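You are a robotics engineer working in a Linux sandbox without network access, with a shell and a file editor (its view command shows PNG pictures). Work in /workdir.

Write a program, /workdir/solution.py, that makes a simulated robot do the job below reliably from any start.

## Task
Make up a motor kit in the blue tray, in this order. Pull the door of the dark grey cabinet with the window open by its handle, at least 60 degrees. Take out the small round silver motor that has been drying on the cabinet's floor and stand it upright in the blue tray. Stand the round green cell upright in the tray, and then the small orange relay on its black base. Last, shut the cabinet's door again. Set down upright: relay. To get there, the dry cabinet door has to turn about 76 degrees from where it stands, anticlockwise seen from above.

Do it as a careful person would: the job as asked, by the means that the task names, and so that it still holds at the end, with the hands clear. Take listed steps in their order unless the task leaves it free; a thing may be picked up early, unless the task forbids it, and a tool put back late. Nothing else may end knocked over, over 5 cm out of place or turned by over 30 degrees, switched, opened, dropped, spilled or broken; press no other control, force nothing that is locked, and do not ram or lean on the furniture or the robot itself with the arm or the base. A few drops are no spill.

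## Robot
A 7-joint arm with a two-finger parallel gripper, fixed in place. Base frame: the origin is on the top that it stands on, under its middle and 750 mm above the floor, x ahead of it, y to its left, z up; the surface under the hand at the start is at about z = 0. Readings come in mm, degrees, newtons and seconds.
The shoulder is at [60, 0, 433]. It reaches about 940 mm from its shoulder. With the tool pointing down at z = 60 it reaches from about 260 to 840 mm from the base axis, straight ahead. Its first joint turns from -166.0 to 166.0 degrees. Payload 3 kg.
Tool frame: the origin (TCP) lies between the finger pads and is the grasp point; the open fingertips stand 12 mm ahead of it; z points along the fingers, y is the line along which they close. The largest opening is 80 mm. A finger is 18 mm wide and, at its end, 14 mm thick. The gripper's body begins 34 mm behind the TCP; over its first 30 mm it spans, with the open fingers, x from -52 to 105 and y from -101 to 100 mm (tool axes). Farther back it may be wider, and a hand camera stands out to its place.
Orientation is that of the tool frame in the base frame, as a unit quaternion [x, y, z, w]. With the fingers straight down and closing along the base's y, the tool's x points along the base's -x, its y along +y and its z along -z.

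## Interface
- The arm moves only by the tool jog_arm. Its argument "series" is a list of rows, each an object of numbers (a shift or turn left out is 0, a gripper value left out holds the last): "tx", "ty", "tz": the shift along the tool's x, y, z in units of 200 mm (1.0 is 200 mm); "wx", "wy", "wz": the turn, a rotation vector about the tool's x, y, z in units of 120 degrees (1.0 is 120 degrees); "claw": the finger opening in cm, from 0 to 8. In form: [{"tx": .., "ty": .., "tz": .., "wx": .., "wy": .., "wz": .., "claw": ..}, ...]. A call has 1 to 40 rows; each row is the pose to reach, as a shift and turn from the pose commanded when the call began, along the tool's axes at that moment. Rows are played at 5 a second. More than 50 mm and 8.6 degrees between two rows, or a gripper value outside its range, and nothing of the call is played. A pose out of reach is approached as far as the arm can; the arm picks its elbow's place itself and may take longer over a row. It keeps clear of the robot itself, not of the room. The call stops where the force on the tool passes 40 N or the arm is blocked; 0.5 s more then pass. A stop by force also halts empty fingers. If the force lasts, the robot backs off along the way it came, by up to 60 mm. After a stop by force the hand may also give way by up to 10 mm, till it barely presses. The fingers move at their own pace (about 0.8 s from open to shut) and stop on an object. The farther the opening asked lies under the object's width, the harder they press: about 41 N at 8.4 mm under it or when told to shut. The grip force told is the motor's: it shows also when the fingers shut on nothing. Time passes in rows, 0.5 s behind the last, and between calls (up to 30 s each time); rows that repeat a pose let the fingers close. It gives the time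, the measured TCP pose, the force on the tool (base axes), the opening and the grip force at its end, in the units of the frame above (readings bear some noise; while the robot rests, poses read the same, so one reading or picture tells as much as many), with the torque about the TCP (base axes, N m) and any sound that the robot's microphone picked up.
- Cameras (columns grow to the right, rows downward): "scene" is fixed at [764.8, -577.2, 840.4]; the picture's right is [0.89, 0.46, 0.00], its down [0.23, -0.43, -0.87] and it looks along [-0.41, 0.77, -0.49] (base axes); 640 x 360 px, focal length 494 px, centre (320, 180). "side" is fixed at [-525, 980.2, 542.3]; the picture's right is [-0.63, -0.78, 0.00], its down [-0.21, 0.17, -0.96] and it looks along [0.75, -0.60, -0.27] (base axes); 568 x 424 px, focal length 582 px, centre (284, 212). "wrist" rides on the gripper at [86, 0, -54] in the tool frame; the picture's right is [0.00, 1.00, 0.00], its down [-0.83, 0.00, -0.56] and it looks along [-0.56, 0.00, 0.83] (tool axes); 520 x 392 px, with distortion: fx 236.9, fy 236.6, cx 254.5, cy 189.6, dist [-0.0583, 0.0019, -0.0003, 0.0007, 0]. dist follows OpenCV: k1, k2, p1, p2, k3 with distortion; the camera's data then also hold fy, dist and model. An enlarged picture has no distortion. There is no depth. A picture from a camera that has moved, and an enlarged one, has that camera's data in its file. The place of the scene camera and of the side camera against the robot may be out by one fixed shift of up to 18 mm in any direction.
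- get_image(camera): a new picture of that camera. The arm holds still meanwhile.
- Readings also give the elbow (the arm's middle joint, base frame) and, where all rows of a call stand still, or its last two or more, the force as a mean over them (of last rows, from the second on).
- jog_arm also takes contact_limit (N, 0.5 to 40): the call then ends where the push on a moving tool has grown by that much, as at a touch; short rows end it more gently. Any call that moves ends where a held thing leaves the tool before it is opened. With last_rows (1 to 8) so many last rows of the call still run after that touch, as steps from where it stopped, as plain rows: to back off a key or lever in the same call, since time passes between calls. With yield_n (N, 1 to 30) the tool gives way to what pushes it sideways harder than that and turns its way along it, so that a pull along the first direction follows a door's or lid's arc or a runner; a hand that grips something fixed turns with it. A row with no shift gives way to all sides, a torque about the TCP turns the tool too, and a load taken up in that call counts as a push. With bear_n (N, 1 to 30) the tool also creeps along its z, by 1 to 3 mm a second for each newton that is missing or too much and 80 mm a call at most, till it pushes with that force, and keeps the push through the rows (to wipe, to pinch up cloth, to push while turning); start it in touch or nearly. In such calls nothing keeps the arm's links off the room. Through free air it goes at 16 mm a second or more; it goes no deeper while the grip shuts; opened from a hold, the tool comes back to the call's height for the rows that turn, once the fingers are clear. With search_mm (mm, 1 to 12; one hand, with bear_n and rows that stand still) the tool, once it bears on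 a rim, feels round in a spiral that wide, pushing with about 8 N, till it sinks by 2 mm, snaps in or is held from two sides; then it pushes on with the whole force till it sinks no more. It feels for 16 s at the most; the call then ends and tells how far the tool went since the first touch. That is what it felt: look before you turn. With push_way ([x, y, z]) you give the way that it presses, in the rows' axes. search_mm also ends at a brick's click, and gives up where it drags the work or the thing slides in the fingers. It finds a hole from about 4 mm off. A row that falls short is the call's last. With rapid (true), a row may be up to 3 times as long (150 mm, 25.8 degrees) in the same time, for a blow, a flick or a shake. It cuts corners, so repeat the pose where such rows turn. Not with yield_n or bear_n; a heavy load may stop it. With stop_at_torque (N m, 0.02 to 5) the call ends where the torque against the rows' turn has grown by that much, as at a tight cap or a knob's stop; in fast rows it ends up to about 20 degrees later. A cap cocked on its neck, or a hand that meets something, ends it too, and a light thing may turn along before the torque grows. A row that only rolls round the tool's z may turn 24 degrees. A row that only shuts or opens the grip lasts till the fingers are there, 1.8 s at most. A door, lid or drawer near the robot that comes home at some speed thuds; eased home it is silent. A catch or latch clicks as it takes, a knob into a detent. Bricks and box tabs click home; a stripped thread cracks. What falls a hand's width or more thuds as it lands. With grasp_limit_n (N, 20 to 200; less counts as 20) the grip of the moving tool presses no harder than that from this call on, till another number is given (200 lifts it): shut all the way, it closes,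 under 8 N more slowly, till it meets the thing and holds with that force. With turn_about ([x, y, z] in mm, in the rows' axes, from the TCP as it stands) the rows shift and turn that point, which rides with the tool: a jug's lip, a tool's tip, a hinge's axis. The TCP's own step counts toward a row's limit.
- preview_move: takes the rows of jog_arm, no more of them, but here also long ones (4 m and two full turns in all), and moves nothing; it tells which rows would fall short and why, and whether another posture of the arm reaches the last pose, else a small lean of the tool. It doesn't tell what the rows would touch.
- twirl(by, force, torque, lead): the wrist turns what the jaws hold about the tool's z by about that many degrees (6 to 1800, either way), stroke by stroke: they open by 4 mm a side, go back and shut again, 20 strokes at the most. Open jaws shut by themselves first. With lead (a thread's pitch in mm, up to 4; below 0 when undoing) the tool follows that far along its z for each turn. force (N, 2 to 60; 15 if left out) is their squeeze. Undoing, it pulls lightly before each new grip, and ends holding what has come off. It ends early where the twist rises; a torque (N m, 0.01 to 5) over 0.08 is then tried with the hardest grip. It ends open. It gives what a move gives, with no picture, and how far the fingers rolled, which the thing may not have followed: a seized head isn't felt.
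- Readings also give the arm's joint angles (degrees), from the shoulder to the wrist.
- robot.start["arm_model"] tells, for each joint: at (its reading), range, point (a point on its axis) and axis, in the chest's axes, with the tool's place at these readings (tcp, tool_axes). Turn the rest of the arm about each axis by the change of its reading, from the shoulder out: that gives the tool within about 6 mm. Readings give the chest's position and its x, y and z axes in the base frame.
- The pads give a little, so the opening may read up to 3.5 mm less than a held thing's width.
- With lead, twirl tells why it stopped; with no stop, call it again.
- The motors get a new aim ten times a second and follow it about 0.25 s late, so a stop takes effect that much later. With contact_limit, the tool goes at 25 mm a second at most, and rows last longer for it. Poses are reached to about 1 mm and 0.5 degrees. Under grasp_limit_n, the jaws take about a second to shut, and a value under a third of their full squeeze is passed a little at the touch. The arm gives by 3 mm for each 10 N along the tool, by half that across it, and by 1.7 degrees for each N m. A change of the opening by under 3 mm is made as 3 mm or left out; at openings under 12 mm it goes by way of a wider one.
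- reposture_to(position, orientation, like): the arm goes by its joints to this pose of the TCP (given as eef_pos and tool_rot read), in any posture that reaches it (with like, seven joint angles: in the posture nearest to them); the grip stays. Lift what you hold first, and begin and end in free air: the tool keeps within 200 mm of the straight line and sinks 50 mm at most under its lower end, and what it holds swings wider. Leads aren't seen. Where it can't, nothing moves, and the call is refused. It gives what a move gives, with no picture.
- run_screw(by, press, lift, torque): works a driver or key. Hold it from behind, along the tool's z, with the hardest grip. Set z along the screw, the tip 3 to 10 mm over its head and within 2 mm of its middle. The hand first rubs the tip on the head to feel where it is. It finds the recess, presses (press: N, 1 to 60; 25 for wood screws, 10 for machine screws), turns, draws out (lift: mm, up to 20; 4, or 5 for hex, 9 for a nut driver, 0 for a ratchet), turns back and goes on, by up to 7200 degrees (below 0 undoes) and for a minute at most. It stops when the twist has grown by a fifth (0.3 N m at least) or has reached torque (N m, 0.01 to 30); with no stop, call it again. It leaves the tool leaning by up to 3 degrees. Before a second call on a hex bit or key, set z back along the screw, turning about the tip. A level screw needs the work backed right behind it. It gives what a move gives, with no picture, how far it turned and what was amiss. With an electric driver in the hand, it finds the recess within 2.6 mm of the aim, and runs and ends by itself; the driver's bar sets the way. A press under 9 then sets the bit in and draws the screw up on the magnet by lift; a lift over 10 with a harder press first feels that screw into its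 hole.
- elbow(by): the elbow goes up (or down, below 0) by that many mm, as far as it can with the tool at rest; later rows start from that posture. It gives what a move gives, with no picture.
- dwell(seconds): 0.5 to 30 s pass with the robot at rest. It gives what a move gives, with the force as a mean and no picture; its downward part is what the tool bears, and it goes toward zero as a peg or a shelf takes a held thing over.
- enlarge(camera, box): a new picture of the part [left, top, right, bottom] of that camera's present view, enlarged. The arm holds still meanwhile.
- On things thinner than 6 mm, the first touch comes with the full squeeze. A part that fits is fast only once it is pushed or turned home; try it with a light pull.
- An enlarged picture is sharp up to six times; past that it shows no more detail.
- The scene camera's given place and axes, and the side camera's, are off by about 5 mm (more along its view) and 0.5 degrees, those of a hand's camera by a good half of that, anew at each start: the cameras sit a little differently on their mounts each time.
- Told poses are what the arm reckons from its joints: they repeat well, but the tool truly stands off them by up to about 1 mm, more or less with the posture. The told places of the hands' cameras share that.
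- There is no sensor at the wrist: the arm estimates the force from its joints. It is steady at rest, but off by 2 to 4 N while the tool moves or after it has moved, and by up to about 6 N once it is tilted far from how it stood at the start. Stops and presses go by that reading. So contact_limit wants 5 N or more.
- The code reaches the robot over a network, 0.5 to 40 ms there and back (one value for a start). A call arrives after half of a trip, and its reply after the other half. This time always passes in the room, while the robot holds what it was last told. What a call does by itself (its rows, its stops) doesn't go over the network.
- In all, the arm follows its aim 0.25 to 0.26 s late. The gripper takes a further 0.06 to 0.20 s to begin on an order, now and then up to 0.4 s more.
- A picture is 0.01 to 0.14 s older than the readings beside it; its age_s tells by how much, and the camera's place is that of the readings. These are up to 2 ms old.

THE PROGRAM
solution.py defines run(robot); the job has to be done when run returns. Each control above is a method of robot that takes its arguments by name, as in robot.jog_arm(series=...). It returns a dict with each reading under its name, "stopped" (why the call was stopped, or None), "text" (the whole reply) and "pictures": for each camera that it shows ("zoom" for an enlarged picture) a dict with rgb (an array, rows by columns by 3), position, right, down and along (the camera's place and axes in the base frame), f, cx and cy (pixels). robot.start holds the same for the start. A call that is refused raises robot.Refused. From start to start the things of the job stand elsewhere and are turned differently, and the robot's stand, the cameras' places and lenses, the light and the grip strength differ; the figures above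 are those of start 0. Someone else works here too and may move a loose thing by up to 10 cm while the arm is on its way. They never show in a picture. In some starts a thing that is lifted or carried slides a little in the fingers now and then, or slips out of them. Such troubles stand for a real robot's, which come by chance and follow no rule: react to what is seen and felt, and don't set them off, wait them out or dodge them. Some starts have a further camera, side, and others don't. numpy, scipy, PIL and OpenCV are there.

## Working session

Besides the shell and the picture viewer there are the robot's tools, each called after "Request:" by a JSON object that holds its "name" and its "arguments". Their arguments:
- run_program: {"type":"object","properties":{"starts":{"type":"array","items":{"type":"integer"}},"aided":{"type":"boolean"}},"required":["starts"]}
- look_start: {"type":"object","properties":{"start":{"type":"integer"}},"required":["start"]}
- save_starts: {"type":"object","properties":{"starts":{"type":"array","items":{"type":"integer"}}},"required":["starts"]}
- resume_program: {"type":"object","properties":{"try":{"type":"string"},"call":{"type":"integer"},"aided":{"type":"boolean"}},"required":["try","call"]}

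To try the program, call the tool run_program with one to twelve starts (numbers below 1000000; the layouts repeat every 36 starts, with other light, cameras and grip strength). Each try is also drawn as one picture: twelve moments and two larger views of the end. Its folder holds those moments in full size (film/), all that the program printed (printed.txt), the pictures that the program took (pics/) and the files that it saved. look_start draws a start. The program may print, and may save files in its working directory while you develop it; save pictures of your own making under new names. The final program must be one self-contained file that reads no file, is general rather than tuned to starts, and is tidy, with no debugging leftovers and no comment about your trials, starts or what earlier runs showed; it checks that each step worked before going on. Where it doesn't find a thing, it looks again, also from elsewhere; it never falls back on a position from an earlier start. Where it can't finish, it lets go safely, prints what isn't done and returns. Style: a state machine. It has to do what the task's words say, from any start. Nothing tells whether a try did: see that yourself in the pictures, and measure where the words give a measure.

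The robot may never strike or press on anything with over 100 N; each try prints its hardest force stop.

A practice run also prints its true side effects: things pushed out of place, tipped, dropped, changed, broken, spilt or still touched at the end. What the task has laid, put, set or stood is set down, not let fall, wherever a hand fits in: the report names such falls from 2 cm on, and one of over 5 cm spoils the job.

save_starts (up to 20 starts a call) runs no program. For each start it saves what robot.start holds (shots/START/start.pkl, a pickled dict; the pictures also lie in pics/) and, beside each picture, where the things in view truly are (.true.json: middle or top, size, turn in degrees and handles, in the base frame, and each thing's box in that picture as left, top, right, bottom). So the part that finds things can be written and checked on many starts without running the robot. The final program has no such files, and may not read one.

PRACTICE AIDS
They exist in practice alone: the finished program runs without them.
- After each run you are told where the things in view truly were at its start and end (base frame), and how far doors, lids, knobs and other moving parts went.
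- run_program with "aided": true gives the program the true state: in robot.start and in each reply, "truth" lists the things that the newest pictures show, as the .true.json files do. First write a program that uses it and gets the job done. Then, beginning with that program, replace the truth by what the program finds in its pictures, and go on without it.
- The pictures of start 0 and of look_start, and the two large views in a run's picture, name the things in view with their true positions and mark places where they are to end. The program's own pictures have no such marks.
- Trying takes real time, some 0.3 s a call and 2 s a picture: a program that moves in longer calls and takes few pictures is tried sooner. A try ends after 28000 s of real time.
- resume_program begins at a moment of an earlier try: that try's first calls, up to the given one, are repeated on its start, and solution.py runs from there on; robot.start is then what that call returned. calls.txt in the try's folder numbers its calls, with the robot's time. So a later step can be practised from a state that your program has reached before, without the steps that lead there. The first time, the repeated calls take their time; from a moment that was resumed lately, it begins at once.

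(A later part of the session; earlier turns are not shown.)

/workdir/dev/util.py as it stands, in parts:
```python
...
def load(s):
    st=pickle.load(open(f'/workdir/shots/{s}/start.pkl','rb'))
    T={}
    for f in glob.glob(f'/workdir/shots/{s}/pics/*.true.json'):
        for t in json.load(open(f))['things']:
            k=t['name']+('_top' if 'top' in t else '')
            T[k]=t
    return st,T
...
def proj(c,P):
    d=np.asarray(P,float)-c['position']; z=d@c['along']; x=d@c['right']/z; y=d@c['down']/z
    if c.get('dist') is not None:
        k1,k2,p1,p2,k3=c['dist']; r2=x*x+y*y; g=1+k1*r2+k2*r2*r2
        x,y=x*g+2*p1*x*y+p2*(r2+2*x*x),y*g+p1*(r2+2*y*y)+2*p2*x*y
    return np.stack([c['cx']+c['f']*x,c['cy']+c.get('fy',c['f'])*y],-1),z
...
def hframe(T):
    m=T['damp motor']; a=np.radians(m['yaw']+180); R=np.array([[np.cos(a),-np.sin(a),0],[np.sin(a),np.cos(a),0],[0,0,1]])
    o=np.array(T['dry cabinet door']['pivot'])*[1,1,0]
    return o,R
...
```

```bash
cd /workdir && grep -n -A14 "STATE PICK relay" runs/008_start45/printed.txt | cut -c1-220; grep -n -A14 "STATE PLACE relay" runs/008_start45/printed.txt | cut -c1-220; echo; grep -n -B8 -A3 "left the tool" runs/008_start67/printed.txt runs/008_start54/printed.txt | cut -c1-260
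```

```text
92:STATE PICK relay
93-74 jog_ 142.6 [269.5 262.9 142.4] [ 41.  15.  11. 150. -18.  39.  -4.] F [1.7, -0.1, 1.0] w 39.8 0.0   
94-75 repo 145.3 [256.8 250.9 104.8] [ 50.  21.  -9. 162. -45.  -5. -86.] F [0.9, 0.4, 2.1] w 39.8 0.0   dq 3.4
95-76 repo 146.2 [264.4 245.2  87.7] [ 53.  26. -13. 160. -46.  -8. -87.] F [0.0, 1.0, 1.3] w 39.8 0.0   dq 3.3
96-PICK relay 0 17.5 24.0 cost 5.2
97-78 jog_ 149.7 [263.8 244.5  17.7] [ 64.  44. -19. 154. -40. -20. -87.] F [0.5, -1.3, -0.3] w 39.8 0.1   
98-79 jog_ 151.0 [263.8 244.6  17.7] [ 64.  44. -19. 154. -40. -20. -87.] F [0.5, -1.3, -0.2] w 15.5 40.4   
99-81 jog_ 152.2 [264.1 245.1  29.3] [ 61.  41. -18. 154. -42. -18. -86.] F [0.0, 0.7, -0.5] w 15.5 39.7   
100-   truth open relay [264.0, 245.0, 25.0] yaw -6.0 tilt 1 [12.0, 38.0]
101-82 jog_ 153.4 [264.  244.9  68.4] [ 58.  31. -17. 159. -45. -13. -86.] F [-0.6, -1.5, 0.5] w 0.0 30.6 stopped in row 4: the held thing left the tool; the commanded pose is now the measured one ['stopped in row 4: the
102-   truth open relay [262.0, 245.0, 13.0] yaw -7.0 tilt 0 [0.0, 26.0]
103-STATE PLACE relay
104-84 repo 155.0 [340.5 303.9  74.7] [  60.   32.  -17.  147.  -38.   -4. -106.] F [0.4, -0.4, -1.4] w 0.0 30.8   dq 3.4
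105-85 repo 156.6 [386.2 406.1  81.6] [  58.   37.   -7.  130.  -23.   11. -143.] F [-0.2, -0.6, 0.5] w 0.0 30.9   dq 1.7
106-86 repo 158.2 [379.  514.9 104.6] [  57.   41.    1.  112.   -4.   26. -183.] F [0.7, -0.1, -0.2] w 0.0 30.9   dq 0.8
103:STATE PLACE relay
104-84 repo 155.0 [340.5 303.9  74.7] [  60.   32.  -17.  147.  -38.   -4. -106.] F [0.4, -0.4, -1.4] w 0.0 30.8   dq 3.4
105-85 repo 156.6 [386.2 406.1  81.6] [  58.   37.   -7.  130.  -23.   11. -143.] F [-0.2, -0.6, 0.5] w 0.0 30.9   dq 1.7
106-86 repo 158.2 [379.  514.9 104.6] [  57.   41.    1.  112.   -4.   26. -183.] F [0.7, -0.1, -0.2] w 0.0 30.9   dq 0.8
107-87 repo 159.0 [375.7 532.1  92.6] [  56.   44.    3.  108.   -5.   28. -187.] F [0.9, -1.4, -0.2] w 0.0 31.0   dq 2.3
108-PLACE [-23.  30.   3.] cost 4.6
109-89 jog_ 160.8 [375.2 531.1  42.7] [  55.   51.    4.  105.   -6.   24. -186.] F [-1.2, -0.8, 1.1] w 0.0 30.7   
110-90 jog_ 165.5 [375.7 532.2  15.2] [  55.   56.    4.  102.   -7.   23. -186.] F [-0.2, -1.5, 4.9] w 0.0 30.8   
111-   truth cell with a tab [360.0, 471.0, 28.0] yaw 49.0 tilt 0 [3.0, 53.0]
112-   truth blue board tray [377.0, 495.0, 15.0] yaw -35.0 tilt 0 [0.0, 30.0]
113-CONTACT at [ 0.3  0.4 -5.3]
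114-92 jog_ 167.2 [375.5 532.   15.3] [  55.   55.    4.  102.   -7.   23. -186.] F [-0.3, -0.6, 0.5] w 30.1 0.0   
115-   truth damp motor [403.0, 480.0, 28.0] yaw -46.0 tilt 0 [3.0, 52.0]
116-   truth cell with a tab [366.0, 469.0, 28.0] yaw 48.0 tilt 0 [3.0, 53.0]
117-   truth blue board tray [384.0, 492.0, 15.0] yaw -37.0 tilt 0 [0.0, 30.0]

runs/008_start67/printed.txt-78-   truth cell with a tab [37.0, -247.0, 38.0] yaw 19.0 tilt 0 [13.0, 63.0]
runs/008_start67/printed.txt-79-64 jog_ 121.1 [  41.6 -242.6  102.8] [-110.   20.    6.  159. -142.   10.  -12.] F [-1.9, -0.1, -0.2] w 25.1 43.3   
runs/008_start67/printed.txt-80-   truth cell with a tab [41.0, -243.0, 97.0] yaw 19.0 tilt 0 [72.0, 122.0]
runs/008_start67/printed.txt-81-STATE PLACE cell
runs/008_start67/printed.txt-82-66 repo 126.3 [  33.9 -227.9  118.1] [-110.   15.    3.  162. -138.    8.  -20.] F [-0.8, 0.8, 0.4] w 25.1 42.7   dq 1.3
runs/008_start67/printed.txt-83-   truth cell with a tab [34.0, -228.0, 112.0] yaw 21.0 tilt 1 [87.0, 138.0]
runs/008_start67/printed.txt-84-67 repo 127.3 [ -30.6 -311.1  155. ] [-108.    9.   -4.  158. -122.   11.  -20.] F [-0.7, 0.4, 1.2] w 25.7 0.1   dq 0.4
runs/008_start67/printed.txt-85-   truth cell with a tab [-35.0, -325.0, 101.0] yaw 2.0 tilt 24 [71.0, 131.0]
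runs/008_start67/printed.txt:86:68 repo 128.0 [ -31.  -311.   154.6] [-109.    9.   -4.  158. -123.   11.  -20.] F [-0.2, 0.2, 1.0] w 0.0 33.0 the held thing left the tool; the commanded pose is now the measured one ['heard: thud', 'stopped: the held thing lef
runs/008_start67/printed.txt-87-   truth cell with a tab [-114.0, -387.0, 13.0] yaw -54.0 tilt 90 [-1.0, 27.0]
runs/008_start67/printed.txt:88:SETBACK the arm was stopped on its way (the held thing left the tool; the commanded pose is now the measured one)
runs/008_start67/printed.txt-89-Traceback (most recent call last):
runs/008_start67/printed.txt-90-  File "<frozen runpy>", line 203, in _run_module_as_main
runs/008_start67/printed.txt-91-  File "<frozen runpy>", line 88, in _run_code
--
runs/008_start67/printed.txt-98-    state = getattr(self, state.name.lower())()
runs/008_start67/printed.txt-99-  File "solution.py", line 793, in place
runs/008_start67/printed.txt-100-    option = arm.begin(arm.rank(*tray_placings(room, hold)), self.travel_setting())
runs/008_start67/printed.txt-101-  File "solution.py", line 671, in begin
runs/008_start67/printed.txt-102-    self._travel(way)
runs/008_start67/printed.txt-103-    ~~~~~~~~~~~~^^^^^
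runs/008_start67/printed.txt-104-  File "solution.py", line 684, in _travel
runs/008_start67/printed.txt-105-    raise Setback(f"the arm was stopped on its way ({self.stopped})")
runs/008_start67/printed.txt:106:<run_path>.Setback: the arm was stopped on its way (the held thing left the tool; the commanded pose is now the measured one)
--
runs/008_start54/printed.txt-96-PICK relay 0 17.5 24.0 cost 4.9
runs/008_start54/printed.txt-97-76 jog_ 136.3 [363.9 223.1  17.9] [ 36.  41.   3. 148.  14. -10.  51.] F [-0.9, -0.6, 0.3] w 39.8 0.0   
runs/008_start54/printed.txt-98-77 jog_ 137.7 [363.9 223.2  18. ] [ 36.  41.   3. 148.  14. -10.  51.] F [-0.9, -0.7, 0.5] w 14.7 41.1   
runs/008_start54/printed.txt-99-79 jog_ 138.8 [364.  223.   29.1] [ 36.  39.   3. 149.  14.  -8.  51.] F [-0.7, -2.8, -3.7] w 14.7 41.2   
runs/008_start54/printed.txt-100-   truth open relay [364.0, 223.0, 24.0] yaw -26.0 tilt 1 [11.0, 37.0]
runs/008_start54/printed.txt-101-80 jog_ 140.8 [363.9 223.6  89.9] [ 40.  26.  -0. 154.  14.   0.  51.] F [-1.1, -3.7, -0.4] w 14.7 41.1   
runs/008_start54/printed.txt-102-   truth open relay [364.0, 223.0, 85.0] yaw -26.0 tilt 1 [72.0, 98.0]
runs/008_start54/printed.txt-103-STATE PLACE relay
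runs/008_start54/printed.txt:104:82 repo 142.9 [356.  286.   95.1] [ 44.  26.   1. 150.   6.   4.  27.] F [-0.2, -1.8, -1.0] w 0.0 32.1 the held thing left the tool; the commanded pose is now the measured one ['stopped: the held thing left the tool; the comman
runs/008_start54/printed.txt-105-   truth damp motor [292.0, 443.0, 28.0] yaw 105.0 tilt 0 [3.0, 52.0]
runs/008_start54/printed.txt-106-   truth open relay [328.0, 306.0, 13.0] yaw 7.0 tilt 0 [0.0, 26.0]
runs/008_start54/printed.txt:107:SETBACK the arm was stopped on its way (the held thing left the tool; the commanded pose is now the measured one)
runs/008_start54/printed.txt-108-Traceback (most recent call last):
runs/008_start54/printed.txt-109-  File "<frozen runpy>", line 203, in _run_module_as_main
runs/008_start54/printed.txt-110-  File "<frozen runpy>", line 88, in _run_code
--
runs/008_start54/printed.txt-117-    state = getattr(self, state.name.lower())()
runs/008_start54/printed.txt-118-  File "solution.py", line 793, in place
runs/008_start54/printed.txt-119-    option = arm.begin(arm.rank(*tray_placings(room, hold)), self.travel_setting())
runs/008_start54/printed.txt-120-  File "solution.py", line 671, in begin
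runs/008_start54/printed.txt-121-    self._travel(way)
runs/008_start54/printed.txt-122-    ~~~~~~~~~~~~^^^^^
runs/008_start54/printed.txt-123-  File "solution.py", line 684, in _travel
runs/008_start54/printed.txt-124-    raise Setback(f"the arm was stopped on its way ({self.stopped})")
runs/008_start54/printed.txt:125:<run_path>.Setback: the arm was stopped on its way (the held thing left the tool; the commanded pose is now the measured one)
```

```bash
cd /workdir && cat dev/mont.py dev/sheet.py dev/fake.py dev/dbg.py; python -c "
import pickle
d=pickle.load(open('runs/008_start36/data.pkl','rb'))
print([x['tag'] for x in d]); print(d[0]['pic'].keys()); print(d[3]['seen'])
"; ls runs/008_start36 runs/008_start36/film | head -40
```

```text
import sys,cv2,numpy as np
# mont.py out cols width files...
out,cols,w=sys.argv[1],int(sys.argv[2]),int(sys.argv[3]); fs=sys.argv[4:]
ims=[]
for f in fs:
    im=cv2.imread(f); h=int(w*0.755); sc=min(w/im.shape[1],h/im.shape[0])
    im=cv2.resize(im,None,fx=sc,fy=sc,interpolation=cv2.INTER_CUBIC if sc>1 else cv2.INTER_AREA); o=np.zeros((h,w,3),np.uint8); o[:im.shape[0],:im.shape[1]]=im[:h,:w]
    cv2.putText(o,'/'.join(f.split('/')[-3:]).replace('pics/','').replace('.png',''),(3,14),0,0.45,(0,255,255),1); ims.append(o)
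while len(ims)%cols: ims.append(np.zeros_like(ims[0]))
cv2.imwrite(out,np.vstack([np.hstack(ims[i:i+cols]) for i in range(0,len(ims),cols)]))
import sys; sys.path.insert(0,'dev')
from util import *
ss=[int(a) for a in sys.argv[2:]]
rows=[]
for s in ss:
    st,T=load(s)
    ims=[]
    for c in ['scene','wrist','side']:
        if c in st['pictures']:
            im=st['pictures'][c]['rgb'][:,:,::-1]
            im=cv2.resize(im,(int(im.shape[1]*392/im.shape[0]),392))
        else: im=np.zeros((392,520,3),np.uint8)
        ims.append(im)
    r=np.hstack(ims)
    o=np.zeros((392,1900,3),np.uint8); o[:,:min(1900,r.shape[1])]=r[:,:1900]
    cv2.putText(o,str(s),(5,25),0,0.9,(0,255,255),2)
    rows.append(o)
cv2.imwrite(sys.argv[1],np.vstack(rows))
# kinematic stand-in for dry runs of the planner
import sys,time; sys.path.insert(0,'/workdir/dev')
from util import *
from scipy.spatial.transform import Rotation
class Fake:
    class Refused(Exception): pass
    def __init__(s,n,G):
        s.st,s.T=load(n); s.K=G['Kinematics'](s.st); s.q=np.array(s.st['joint angles']); s.w=80; s.t=0
        if 'blue board tray' not in s.T:
            t=s.T['blue board tray_top']; s.T['blue board tray']=dict(name='blue board tray',centre=t['top'],yaw=t['yaw'])
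        s.start=dict(s.st,truth=list(s.T.values()))
    def rep(s):
        p,R,_=s.K.forward(s.q)
        return dict(eef_pos=p[0].tolist(),tool_rot=Rotation.from_matrix(R[0]).as_quat().tolist(),contact_force=[0,0,0],ft_torque=[0,0,0],opening=s.w,grasp_force=0,stopped=None,text='time: 0',time=s.t,**{'joint angles':s.q.tolist()})
    def reposture_to(s,position,orientation,like): s.q=np.array(like); return s.rep()
    def jog_arm(s,series,**k):
        p,R,_=s.K.forward(s.q); p,R=p[0],R[0]
        for i,r in enumerate(series):
            g=lambda n: r.get(n,0)
            s.q=s.K.track(s.q,p+R@np.array([g('tx'),g('ty'),g('tz')])*200,R@Rotation.from_rotvec(np.array([g('wx'),g('wy'),g('wz')])*120,degrees=True).as_matrix())[0][0]
            if 'claw' in r:
                if r['claw']>0: s.w=r['claw']*10
                elif i==0: s.w=10 if s.w==32 else s.w-24
        return s.rep()
    def get_image(s,camera): return dict(pictures={camera:None},truth=[])
    def held(s,n): pass
if __name__=='__main__':
    import io,contextlib,os; os.chdir('/tmp')
    G={'__name__':'x'}; exec(open('/workdir/solution.py').read(),G)
    for n in map(int,sys.argv[1:]):
        f=io.StringIO(); t=time.time()
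        with contextlib.redirect_stdout(f):
            try: G['run'](Fake(n,G)); e=''
            except G['Setback'] as x: e='FAIL '+str(x)
        L=f.getvalue().split('\n')
        print(n,e,'%.0fs'%(time.time()-t),sum(' repo ' in l for l in L),' | '.join(l.replace('cost ','') for l in L if l.startswith(('PICK','PLACE','DOOR','SWING'))),'V',[l.split()[-1] for l in L if l.startswith('VIEW')],flush=True)
import sys; sys.path.insert(0,'/workdir/dev')
from fake import *
G={'__name__':'x'}; exec(open('/workdir/solution.py').read(),G); globals().update({k:v for k,v in G.items() if k not in('load','__name__')})
def setup(n,ang=76):
    f=Fake(n,G); G['SPY']=Spy(f); j=Job(G['SPY']); j.room.cabinet=locate_cabinet([]); j.take_in(Picture({})); j.room.door_angle=ang; return j
if __name__=='__main__':
  for n,part in ((15,RELAY),(4,RELAY)):
    j=setup(n,84); room=j.room; fr=room.parts[part]; print(n,fr.origin,fr.yaw,room.cabinet.to_local(fr.origin),'tray',room.tray.origin)
    for lean in (0,-10,10,-20,20,-30,-40,30,-50):
        o,s=picks(room,Hold(part,lean,17.5,16),24)
        pl=np.array([[p[0] for p in x.poses] for x in o]); ax=np.array([[p[1] for p in x.poses] for x in o])
        g=np.min([hand_gaps(pl[:,k],ax[:,k],s[k]) for k in range(10)],0)
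        print(lean,[(int(heading(-a[:,0])),int(x[1]),int(x[2])) for a,x in zip(ax[:,0],g)], len(j.arm.rank(o,s)))
['cabinet motor', 'survey motor', 'handle motor', 'handle_after motor', 'shelf motor', 'pre motor', 'gripped motor', 'held motor', 'over motor', 'down motor', 'placed motor', 'close cell', 'pre cell', 'gripped cell', 'held cell', 'over cell', 'down cell', 'placed cell', 'close relay', 'pre relay', 'gripped relay', 'held relay', 'over relay', 'down relay', 'placed relay', 'close relay', 'handle relay', 'handle_after relay', 'cabinet relay']
dict_keys(['position', 'right', 'down', 'along', 'f', 'cx', 'cy', 'fy', 'dist', 'model', 'age_s', 'rgb'])
{'dry cabinet door': {'name': 'dry cabinet door', 'centre': [475.0, 224.0, 250.0], 'handles': [[366.0, 111.0, 250.0]], 'moves': 'turns', 'axis': [0.0, 0.0, 1.0], 'pivot': [631.0, 316.0, 250.0], 'now': 75.8, 'shut_open': [0.0, 92.0]}, 'damp motor': {'name': 'damp motor', 'centre': [502.0, 502.0, 125.0], 'size': [27.0, 27.0, 49.0], 'yaw': -135.0, 'tilt': 0, 'foot_top_z': [100.0, 149.0]}, 'cell with a tab': {'name': 'cell with a tab', 'centre': [345.0, 320.0, 25.0], 'size': [26.0, 26.0, 50.0], 'yaw': -153.0, 'tilt': 0, 'foot_top_z': [0.0, 50.0]}, 'open relay': {'name': 'open relay', 'centre': [412.0, 278.0, 13.0], 'size': [30.0, 22.0, 26.0], 'yaw': 63.0, 'tilt': 0, 'foot_top_z': [0.0, 26.0]}, 'hot air wand': {'name': 'hot air wand', 'centre': [619.0, -18.0, 225.0], 'size': [31.0, 31.0, 190.0], 'yaw': -135.0, 'tilt': 0, 'foot_top_z': [130.0, 320.0], 'handles': [[619.0, -18.0, 270.0]]}, 'test jig clamp lid': {'name': 'test jig clamp lid', 'centre': [306.0, -23.0, 55.0], 'handles': [[261.0, 22.0, 62.0]], 'moves': 'turns', 'axis': [0.71, 0.71, 0.0], 'pivot': [344.0, -61.0, 38.0], 'now': -0.0, 'shut_open': [0.0, 100.0]}, 'power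 resistor': {'name': 'power resistor', 'centre': [342.0, 117.0, 5.0], 'size': [36.0, 10.0, 10.0], 'yaw': -139.0, 'tilt': 0, 'foot_top_z': [0.0, 10.0]}, 'hot air station heat knob': {'name': 'hot air station heat knob', 'centre': [569.0, 34.0, 60.0], 'handles': [[568.0, 36.0, 60.0]], 'moves': 'turns', 'axis': [0.71, -0.71, 0.0], 'pivot': [578.0, 26.0, 60.0], 'now': 0.0, 'shut_open': [0.0, 120.0]}, 'hot air wand lead': {'name': 'hot air wand lead', 'centre': [587.0, -73.0, 119.0], 'corners': [[629.0, -108.0, 14.0], [622.0, -15.0, 348.0], [513.0, -28.0, 12.0], [537.0, -86.0, 2.0]], 'top_z': 359.0}, 'test jig': {'name': 'test jig', 'centre': [311.0, -28.0, 20.0], 'size': [130.0, 110.0, 40.0], 'yaw': -135.0, 'tilt': 0, 'foot_top_z': [0.0, 40.0]}, 'salvage board': {'name': 'salvage board', 'centre': [417.0, 191.0, 7.0], 'size': [80.0, 60.0, 14.0], 'yaw': -135.0, 'tilt': 0, 'foot_top_z': [0.0, 14.0]}, 'washed board': {'name': 'washed board', 'centre': [488.0, 120.0, 1.0], 'size': [70.0, 50.0, 2.0], 'yaw': -135.0, 'tilt': 0, 'foot_top_z': [0.0, 2.0]}, 'power supply power switch': {'name': 'power supply power switch', 'centre': [439.0, -103.0, 40.0], 'handles': [[435.0, -100.0, 29.0]], 'moves': 'turns', 'axis': [-0.71, -0.71, 0.0], 'pivot': [441.0, -105.0, 40.0], 'now': -7.0, 'shut_open': [-7.0, 7.0]}, 'power supply voltage knob': {'name': 'power supply voltage knob', 'centre': [388.0, -147.0, 52.0], 'handles': [[386.0, -146.0, 52.0]], 'moves': 'turns', 'axis': [0.71, -0.71, 0.0], 'pivot': [396.0, -155.0, 52.0], 'now': 0.0, 'shut_open': [0.0, 180.0]}, 'hot air station power switch': {'name': 'hot air station power switch', 'centre': [629.0, 88.0, 40.0], 'handles': [[626.0, 91.0, 29.0]], 'moves': 'turns', 'axis': [-0.71, -0.71, 0.0], 'pivot': [631.0, 86.0, 40.0], 'now': -7.0, 'shut_open':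 [-7.0, 7.0]}}
runs/008_start36:
calls.txt
data.pkl
film
film.png
pics
printed.txt
solution.py

runs/008_start36/film:
00_0s.png
01_21s.png
02_31s.png
03_51s.png
04_66s.png
05_78s.png
06_89s.png
07_109s.png
08_122s.png
09_149s.png
10_169s.png
11_188s.png
```

```bash
cd /workdir && cat > dev/data.py <<'EOF'
import sys; sys.path.insert(0,'/workdir/dev')
from util import *
def alldata(pat='runs/*/data.pkl'):
    out=[]
    for f in sorted(glob.glob('/workdir/'+pat)):
        d=pickle.load(open(f,'rb'))
        if d and isinstance(d[0],dict):
            for i,x in enumerate(d):
                x['run']=f.split('/')[-2]; x['i']=i
                for k in ('position','right','down','along'): x['pic'][k]=np.array(x['pic'][k],float)
                out.append(x)
    return out
def montage(ims,cols,out,labels=None,w=None):
    w=w or max(i.shape[1] for i in ims); h=int(max(i.shape[0]*w/i.shape[1] for i in ims))
    L=[]
    for k,im in enumerate(ims):
        sc=w/im.shape[1]
        if abs(sc-1)>1e-3: im=cv2.resize(im,(w,int(im.shape[0]*sc)),interpolation=cv2.INTER_CUBIC if sc>1 else cv2.INTER_AREA)
        o=np.zeros((h,w,3),np.uint8); o[:im.shape[0]]=im[:h]
        if labels: cv2.putText(o,str(labels[k]),(3,14),0,0.45,(0,0,0),3); cv2.putText(o,str(labels[k]),(3,14),0,0.45,(0,255,255),1)
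        L.append(o)
    while len(L)%cols: L.append(np.zeros_like(L[0]))
    cv2.imwrite(out,np.vstack([np.hstack(L[i:i+cols]) for i in range(0,len(L),cols)]))
if __name__=='__main__':
    D=[x for x in alldata() if x['tag']==sys.argv[1]]
    montage([x['pic']['rgb'][:,:,::-1].copy() for x in D[:12]],4,'/workdir/dev/a.png',[x['run']+' '+x['tag'] for x in D],w=480)
EOF
python dev/data.py "cabinet motor"; cp dev/a.png dev/b.png; python dev/data.py "survey motor"
```

```text
(no output)
```

View /workdir/dev/b.png

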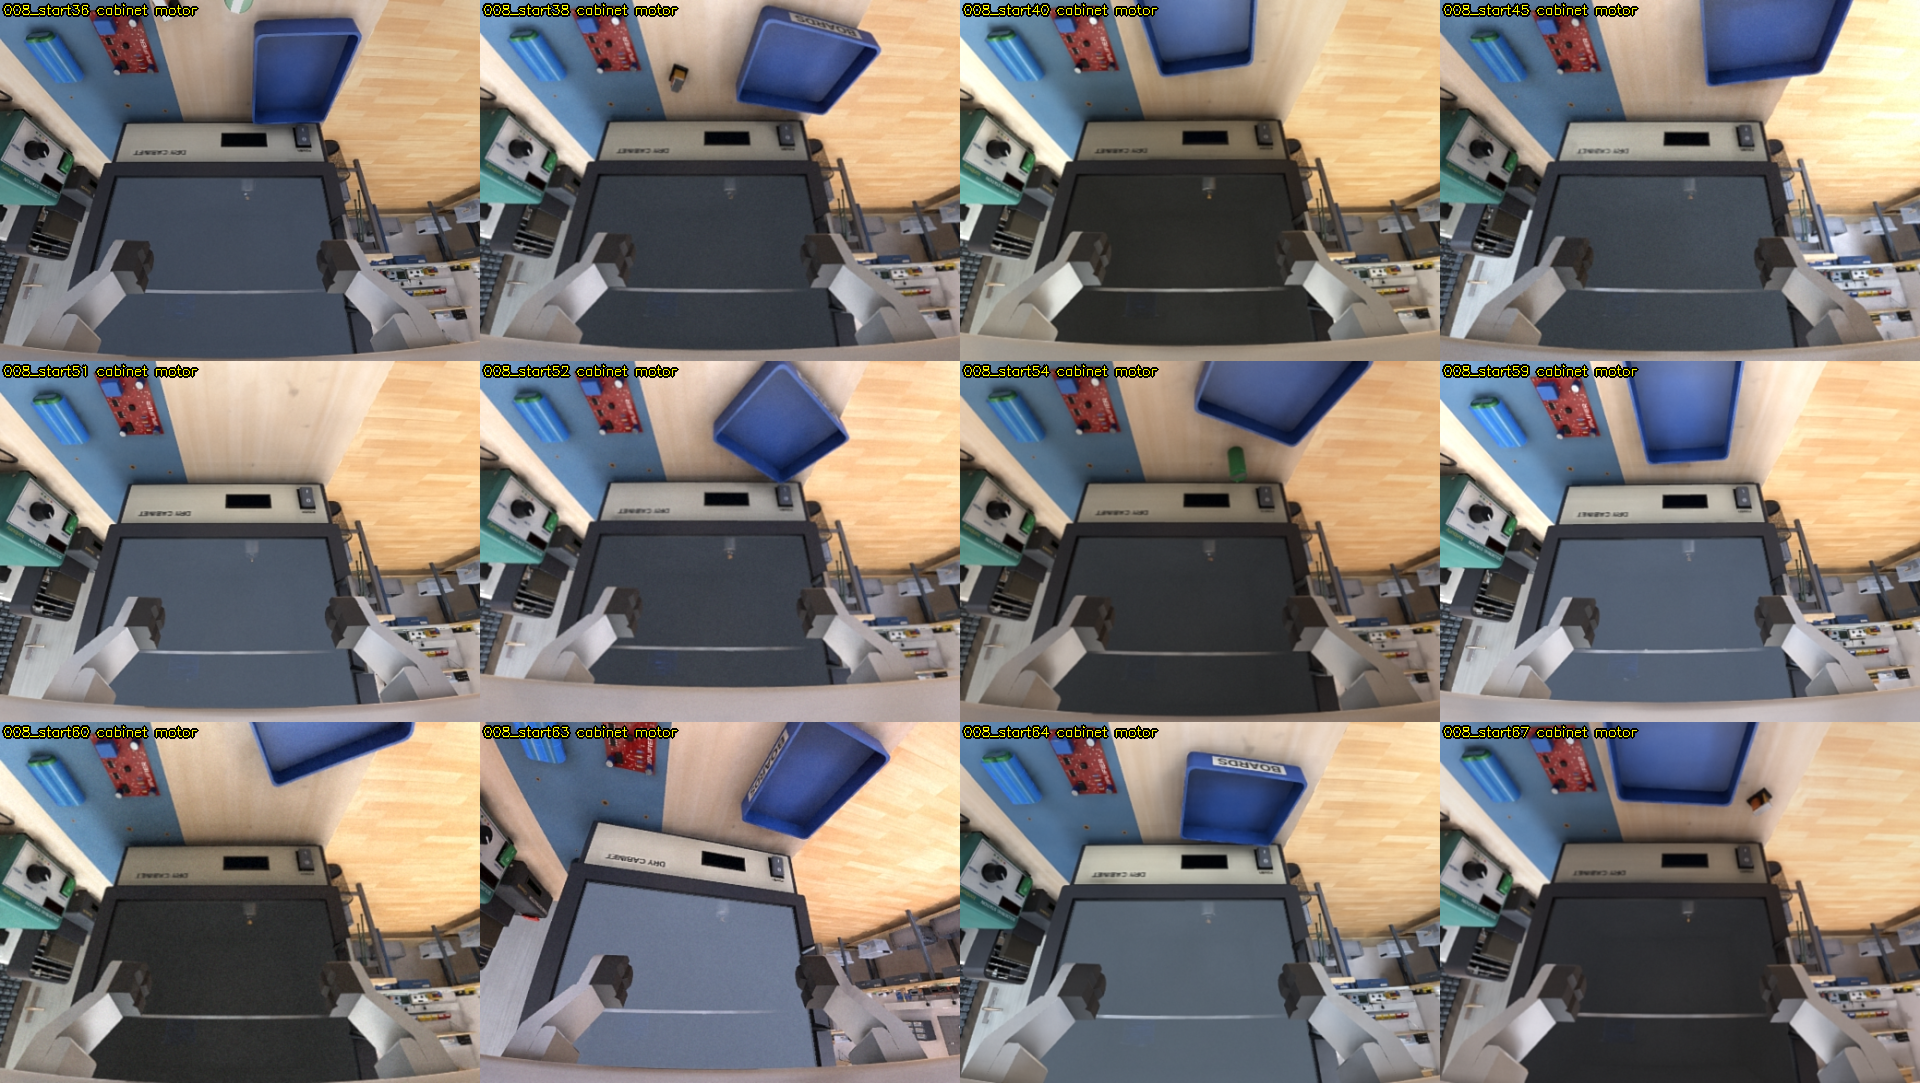

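View /workdir/dev/a.png

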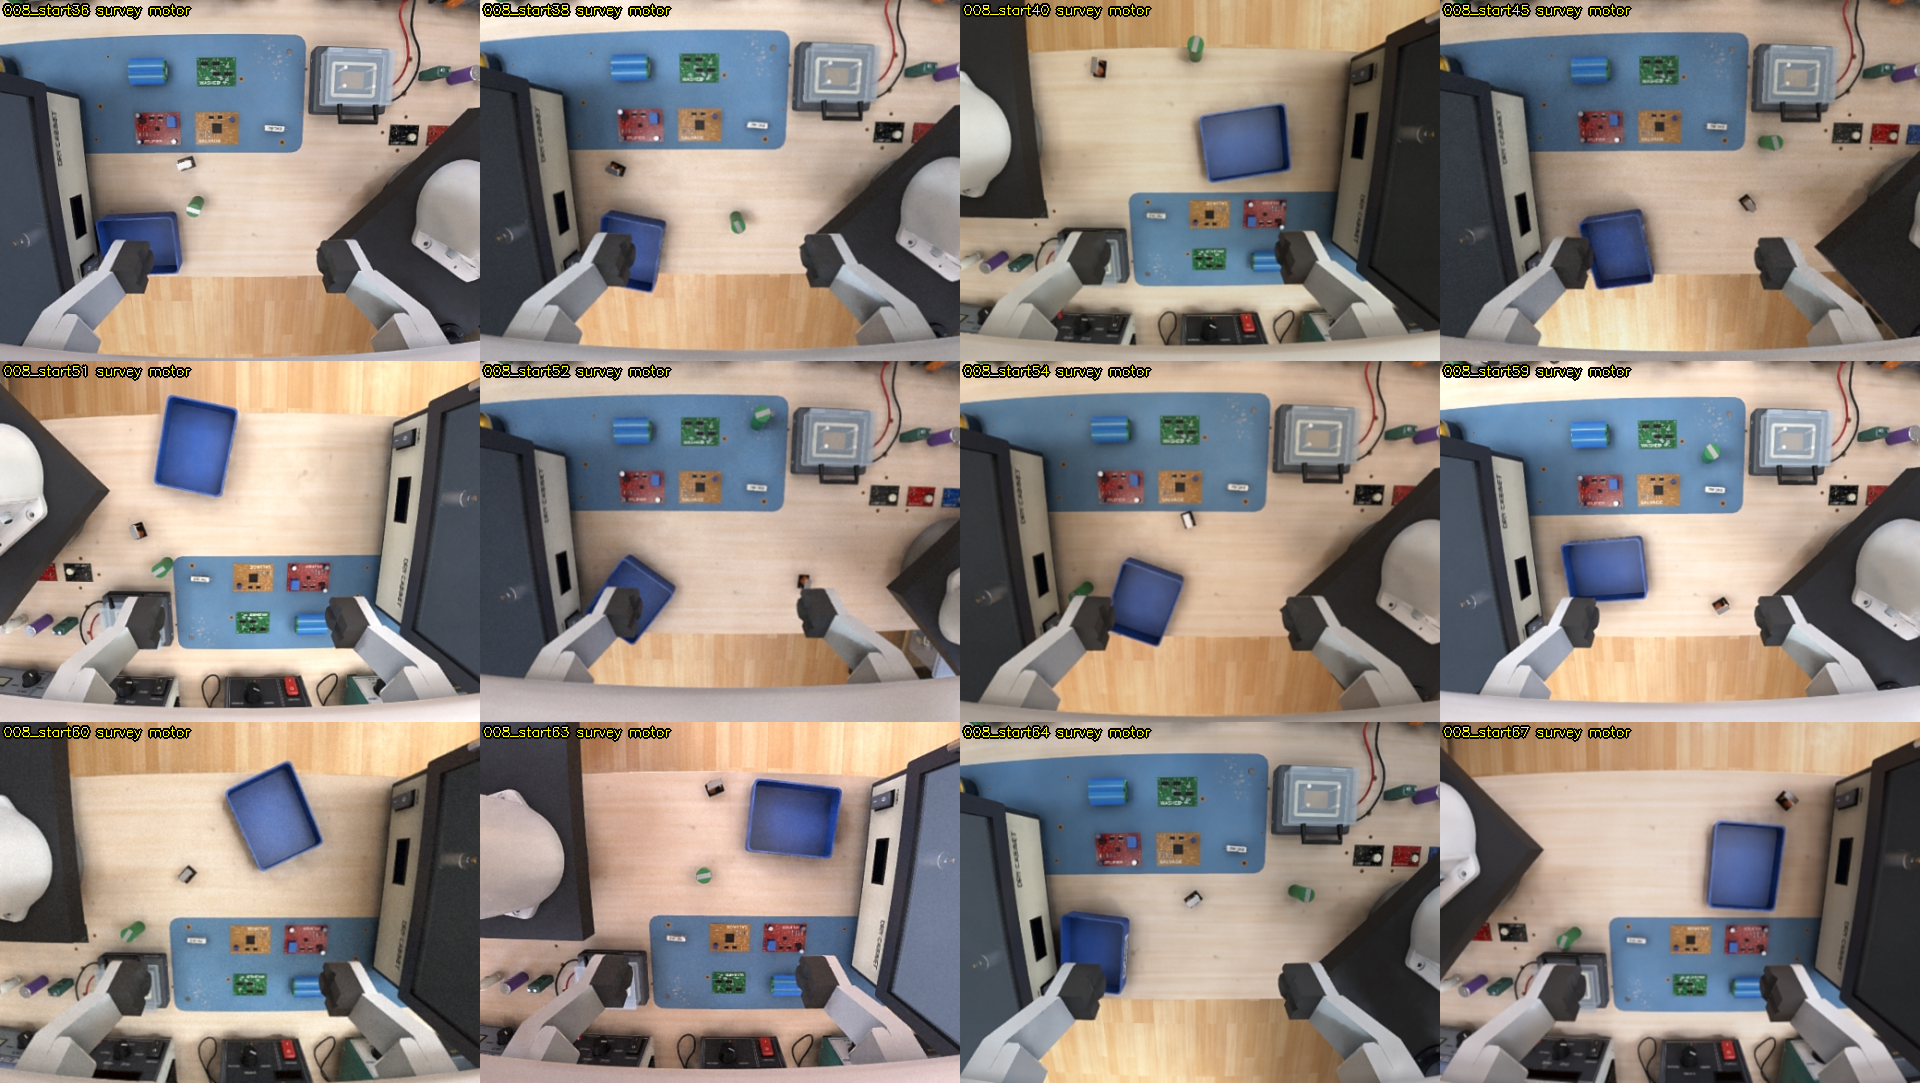

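```bash
cd /workdir && cat > dev/crops.py <<'EOF'
from data import *
NAMES={'motor':'damp motor','cell':'cell with a tab','relay':'open relay'}
D=alldata(); ims=[];lab=[]
for tag,part in [a.split(':') for a in sys.argv[1:]]:
    k=0
    for x in D:
        if x['tag']==tag and k<12 and NAMES[part] in x['truth']:
            t=x['truth'][NAMES[part]]; px,z=proj(x['pic'],t['centre']); r=45*x['pic']['f']/z; k+=1
            M=np.array([[80/r,0,80-px[0]*80/r],[0,80/r,80-px[1]*80/r]])
            ims.append(cv2.warpAffine(x['pic']['rgb'][:,:,::-1],M,(160,160),flags=cv2.INTER_CUBIC)); lab.append(x['run'][-2:]+' '+tag[:8])
    while len(ims)%12: ims.append(np.zeros((160,160,3),np.uint8)); lab.append('')
montage(ims,12,'/workdir/dev/a.png',lab)
EOF
cd dev && python crops.py "shelf motor:motor" "pre motor:motor" "placed motor:motor" "close cell:cell" "pre cell:cell" "close relay:relay" "pre relay:relay" "placed relay:relay"
```

```text
(no output)
```

View /workdir/dev/a.png

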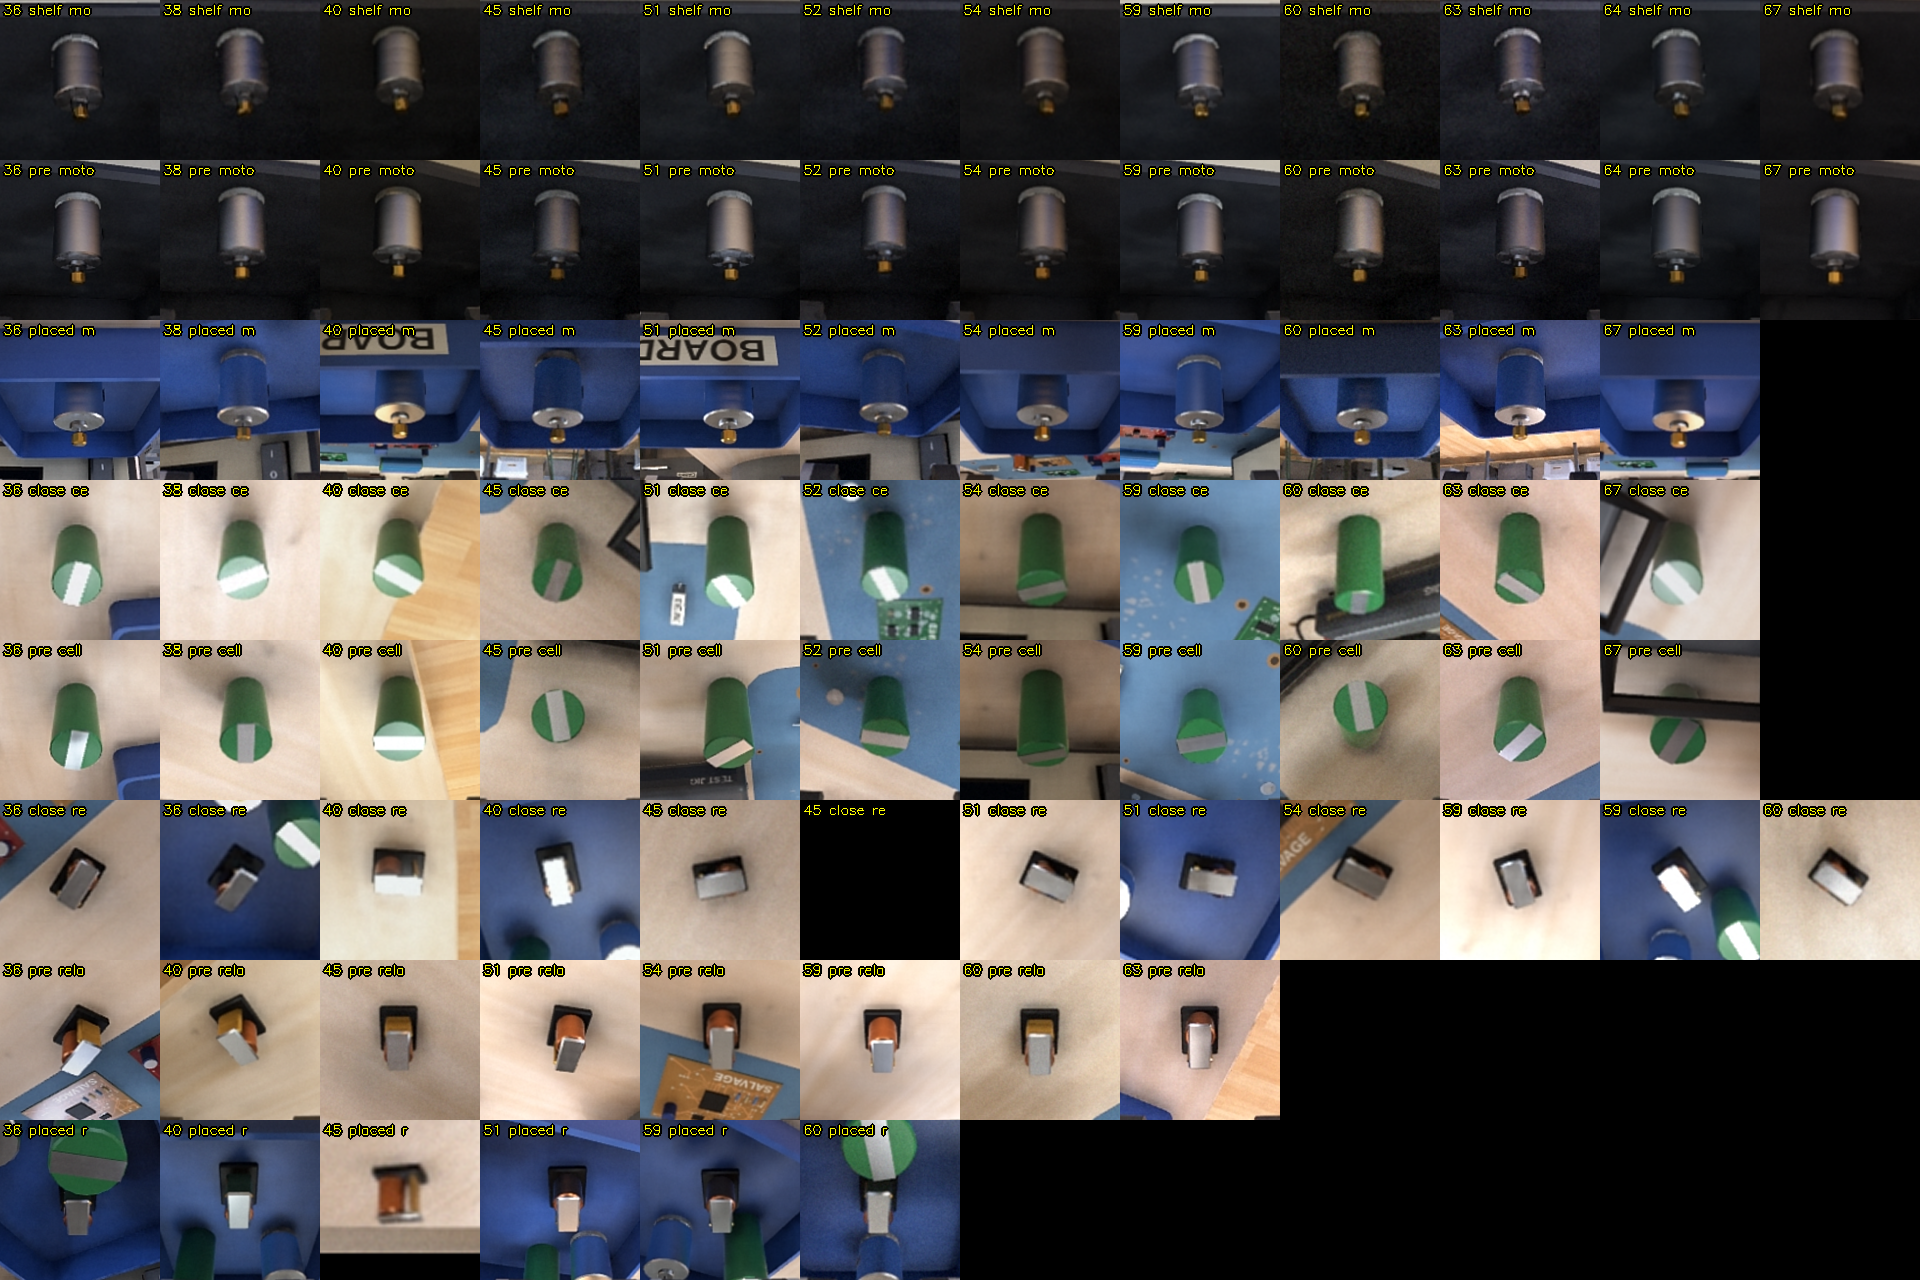

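```bash
cd /workdir
cd dev && cat > shape.py <<'EOF'
from data import *
NAMES={'motor':'damp motor','cell':'cell with a tab','relay':'open relay'}
D=alldata(); ims=[];lab=[]
def circ(r,z,x=0): a=np.linspace(0,2*np.pi,40); return np.c_[x+r*np.cos(a),r*np.sin(a),0*a+z]
def rect(x0,x1,y,z): return np.array([[x0,-y,z],[x1,-y,z],[x1,y,z],[x0,y,z],[x0,-y,z]])
M={'motor':[circ(13.5,0),circ(13.5,3),circ(13.5,37),circ(3.5,42),circ(3.5,49)],'cell':[circ(13,0),circ(13,50),rect(-13,13,4,50)],'relay':[rect(-15,15,11,0),rect(-15,15,11,4),circ(8,4,-4.5),circ(8,22,-4.5),rect(-13,13,6,26),rect(8.5,11.5,7,4),rect(8.5,11.5,7,24)]}
for run,tag,part in [('59','pre motor','motor'),('51','placed motor','motor'),('59','placed motor','motor'),('63','pre cell','cell'),('59','pre cell','cell'),('36','pre relay','relay'),('40','pre relay','relay'),('51','pre relay','relay'),('59','gripped relay','relay'),('45','held relay','relay')]:
    x=[x for x in D if x['tag']==tag and x['run'].endswith(run)][0]
    t=x['truth'][NAMES[part]]; px,z=proj(x['pic'],t['centre']); r=36*x['pic']['f']/z; S=190/r
    A=np.array([[S,0,190-px[0]*S],[0,S,190-px[1]*S]])
    im=cv2.warpAffine(x['pic']['rgb'][:,:,::-1],A,(380,380),flags=cv2.INTER_CUBIC)
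    a=np.radians(t['yaw']); R=np.array([[np.cos(a),-np.sin(a),0],[np.sin(a),np.cos(a),0],[0,0,1]])
    for L in M[part]:
        p,_=proj(x['pic'],L@R.T+[*t['centre'][:2],t['foot_top_z'][0]]); p=(p-0.5-px)*S+190
        cv2.polylines(im,[(p*16).astype(np.int32)],False,(255,0,255),1,cv2.LINE_AA,4)
    ims.append(im); lab.append(run+tag)
montage(ims,5,'a.png',lab)
T={}
for x in D: T.update({k:v for k,v in x['truth'].items() if x['run']=='008_start36'})
o,R=hframe([x for x in D if x['run']=='008_start36'][3]['truth'])
for k,t in T.items():
    if 'size' in t: print(k,((np.array(t['centre'])-o)@R).round(),t['size'],t['foot_top_z'])
print([x['truth']['cell with a tab']['foot_top_z'] for x in D if x['tag']=='close cell'])
EOF
python shape.py
```

```text
damp motor [-130.  286.   28.] [27.0, 27.0, 49.0] [3.0, 52.0]
cell with a tab [-110.  317.   28.] [26.0, 26.0, 50.0] [3.0, 53.0]
open relay [-67. 292.  16.] [30.0, 22.0, 26.0] [3.0, 29.0]
circuit board [180. 248. 285.] [60.0, 40.0, 2.0] [284.0, 286.0]
wire spool [180.  98. 307.] [68.0, 68.0, 46.0] [284.0, 330.0]
blue board tray [-84. 288.  15.] [150.0, 120.0, 30.0] [0.0, 30.0]
dry cabinet [151. 177. 200.] [360.0, 280.0, 400.0] [0.0, 400.0]
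amplifier board [-129.   63.    7.] [85.0, 60.0, 14.0] [0.0, 14.0]
salvage board [-240.   63.    7.] [80.0, 60.0, 14.0] [0.0, 14.0]
power resistor [-345.   64.    5.] [36.0, 10.0, 10.0] [0.0, 10.0]
sleeved cell pack [-120.  -37.   10.] [66.0, 38.0, 19.0] [0.0, 19.0]
washed board [-240.  -37.    1.] [70.0, 50.0, 2.0] [0.0, 2.0]
hot air wand [-245. -228.  225.] [31.0, 31.0, 190.0] [130.0, 320.0]
test jig [-470.  -17.   20.] [130.0, 110.0, 40.0] [0.0, 40.0]
soldering iron [  13. -228.  223.] [21.0, 21.0, 185.0] [130.0, 315.0]
[[0.0, 50.0], [0.0, 50.0], [0.0, 50.0], [0.0, 50.0], [0.0, 50.0], [0.0, 50.0], [0.0, 50.0], [0.0, 50.0], [0.0, 50.0], [0.0, 50.0], [0.0, 50.0]]
```

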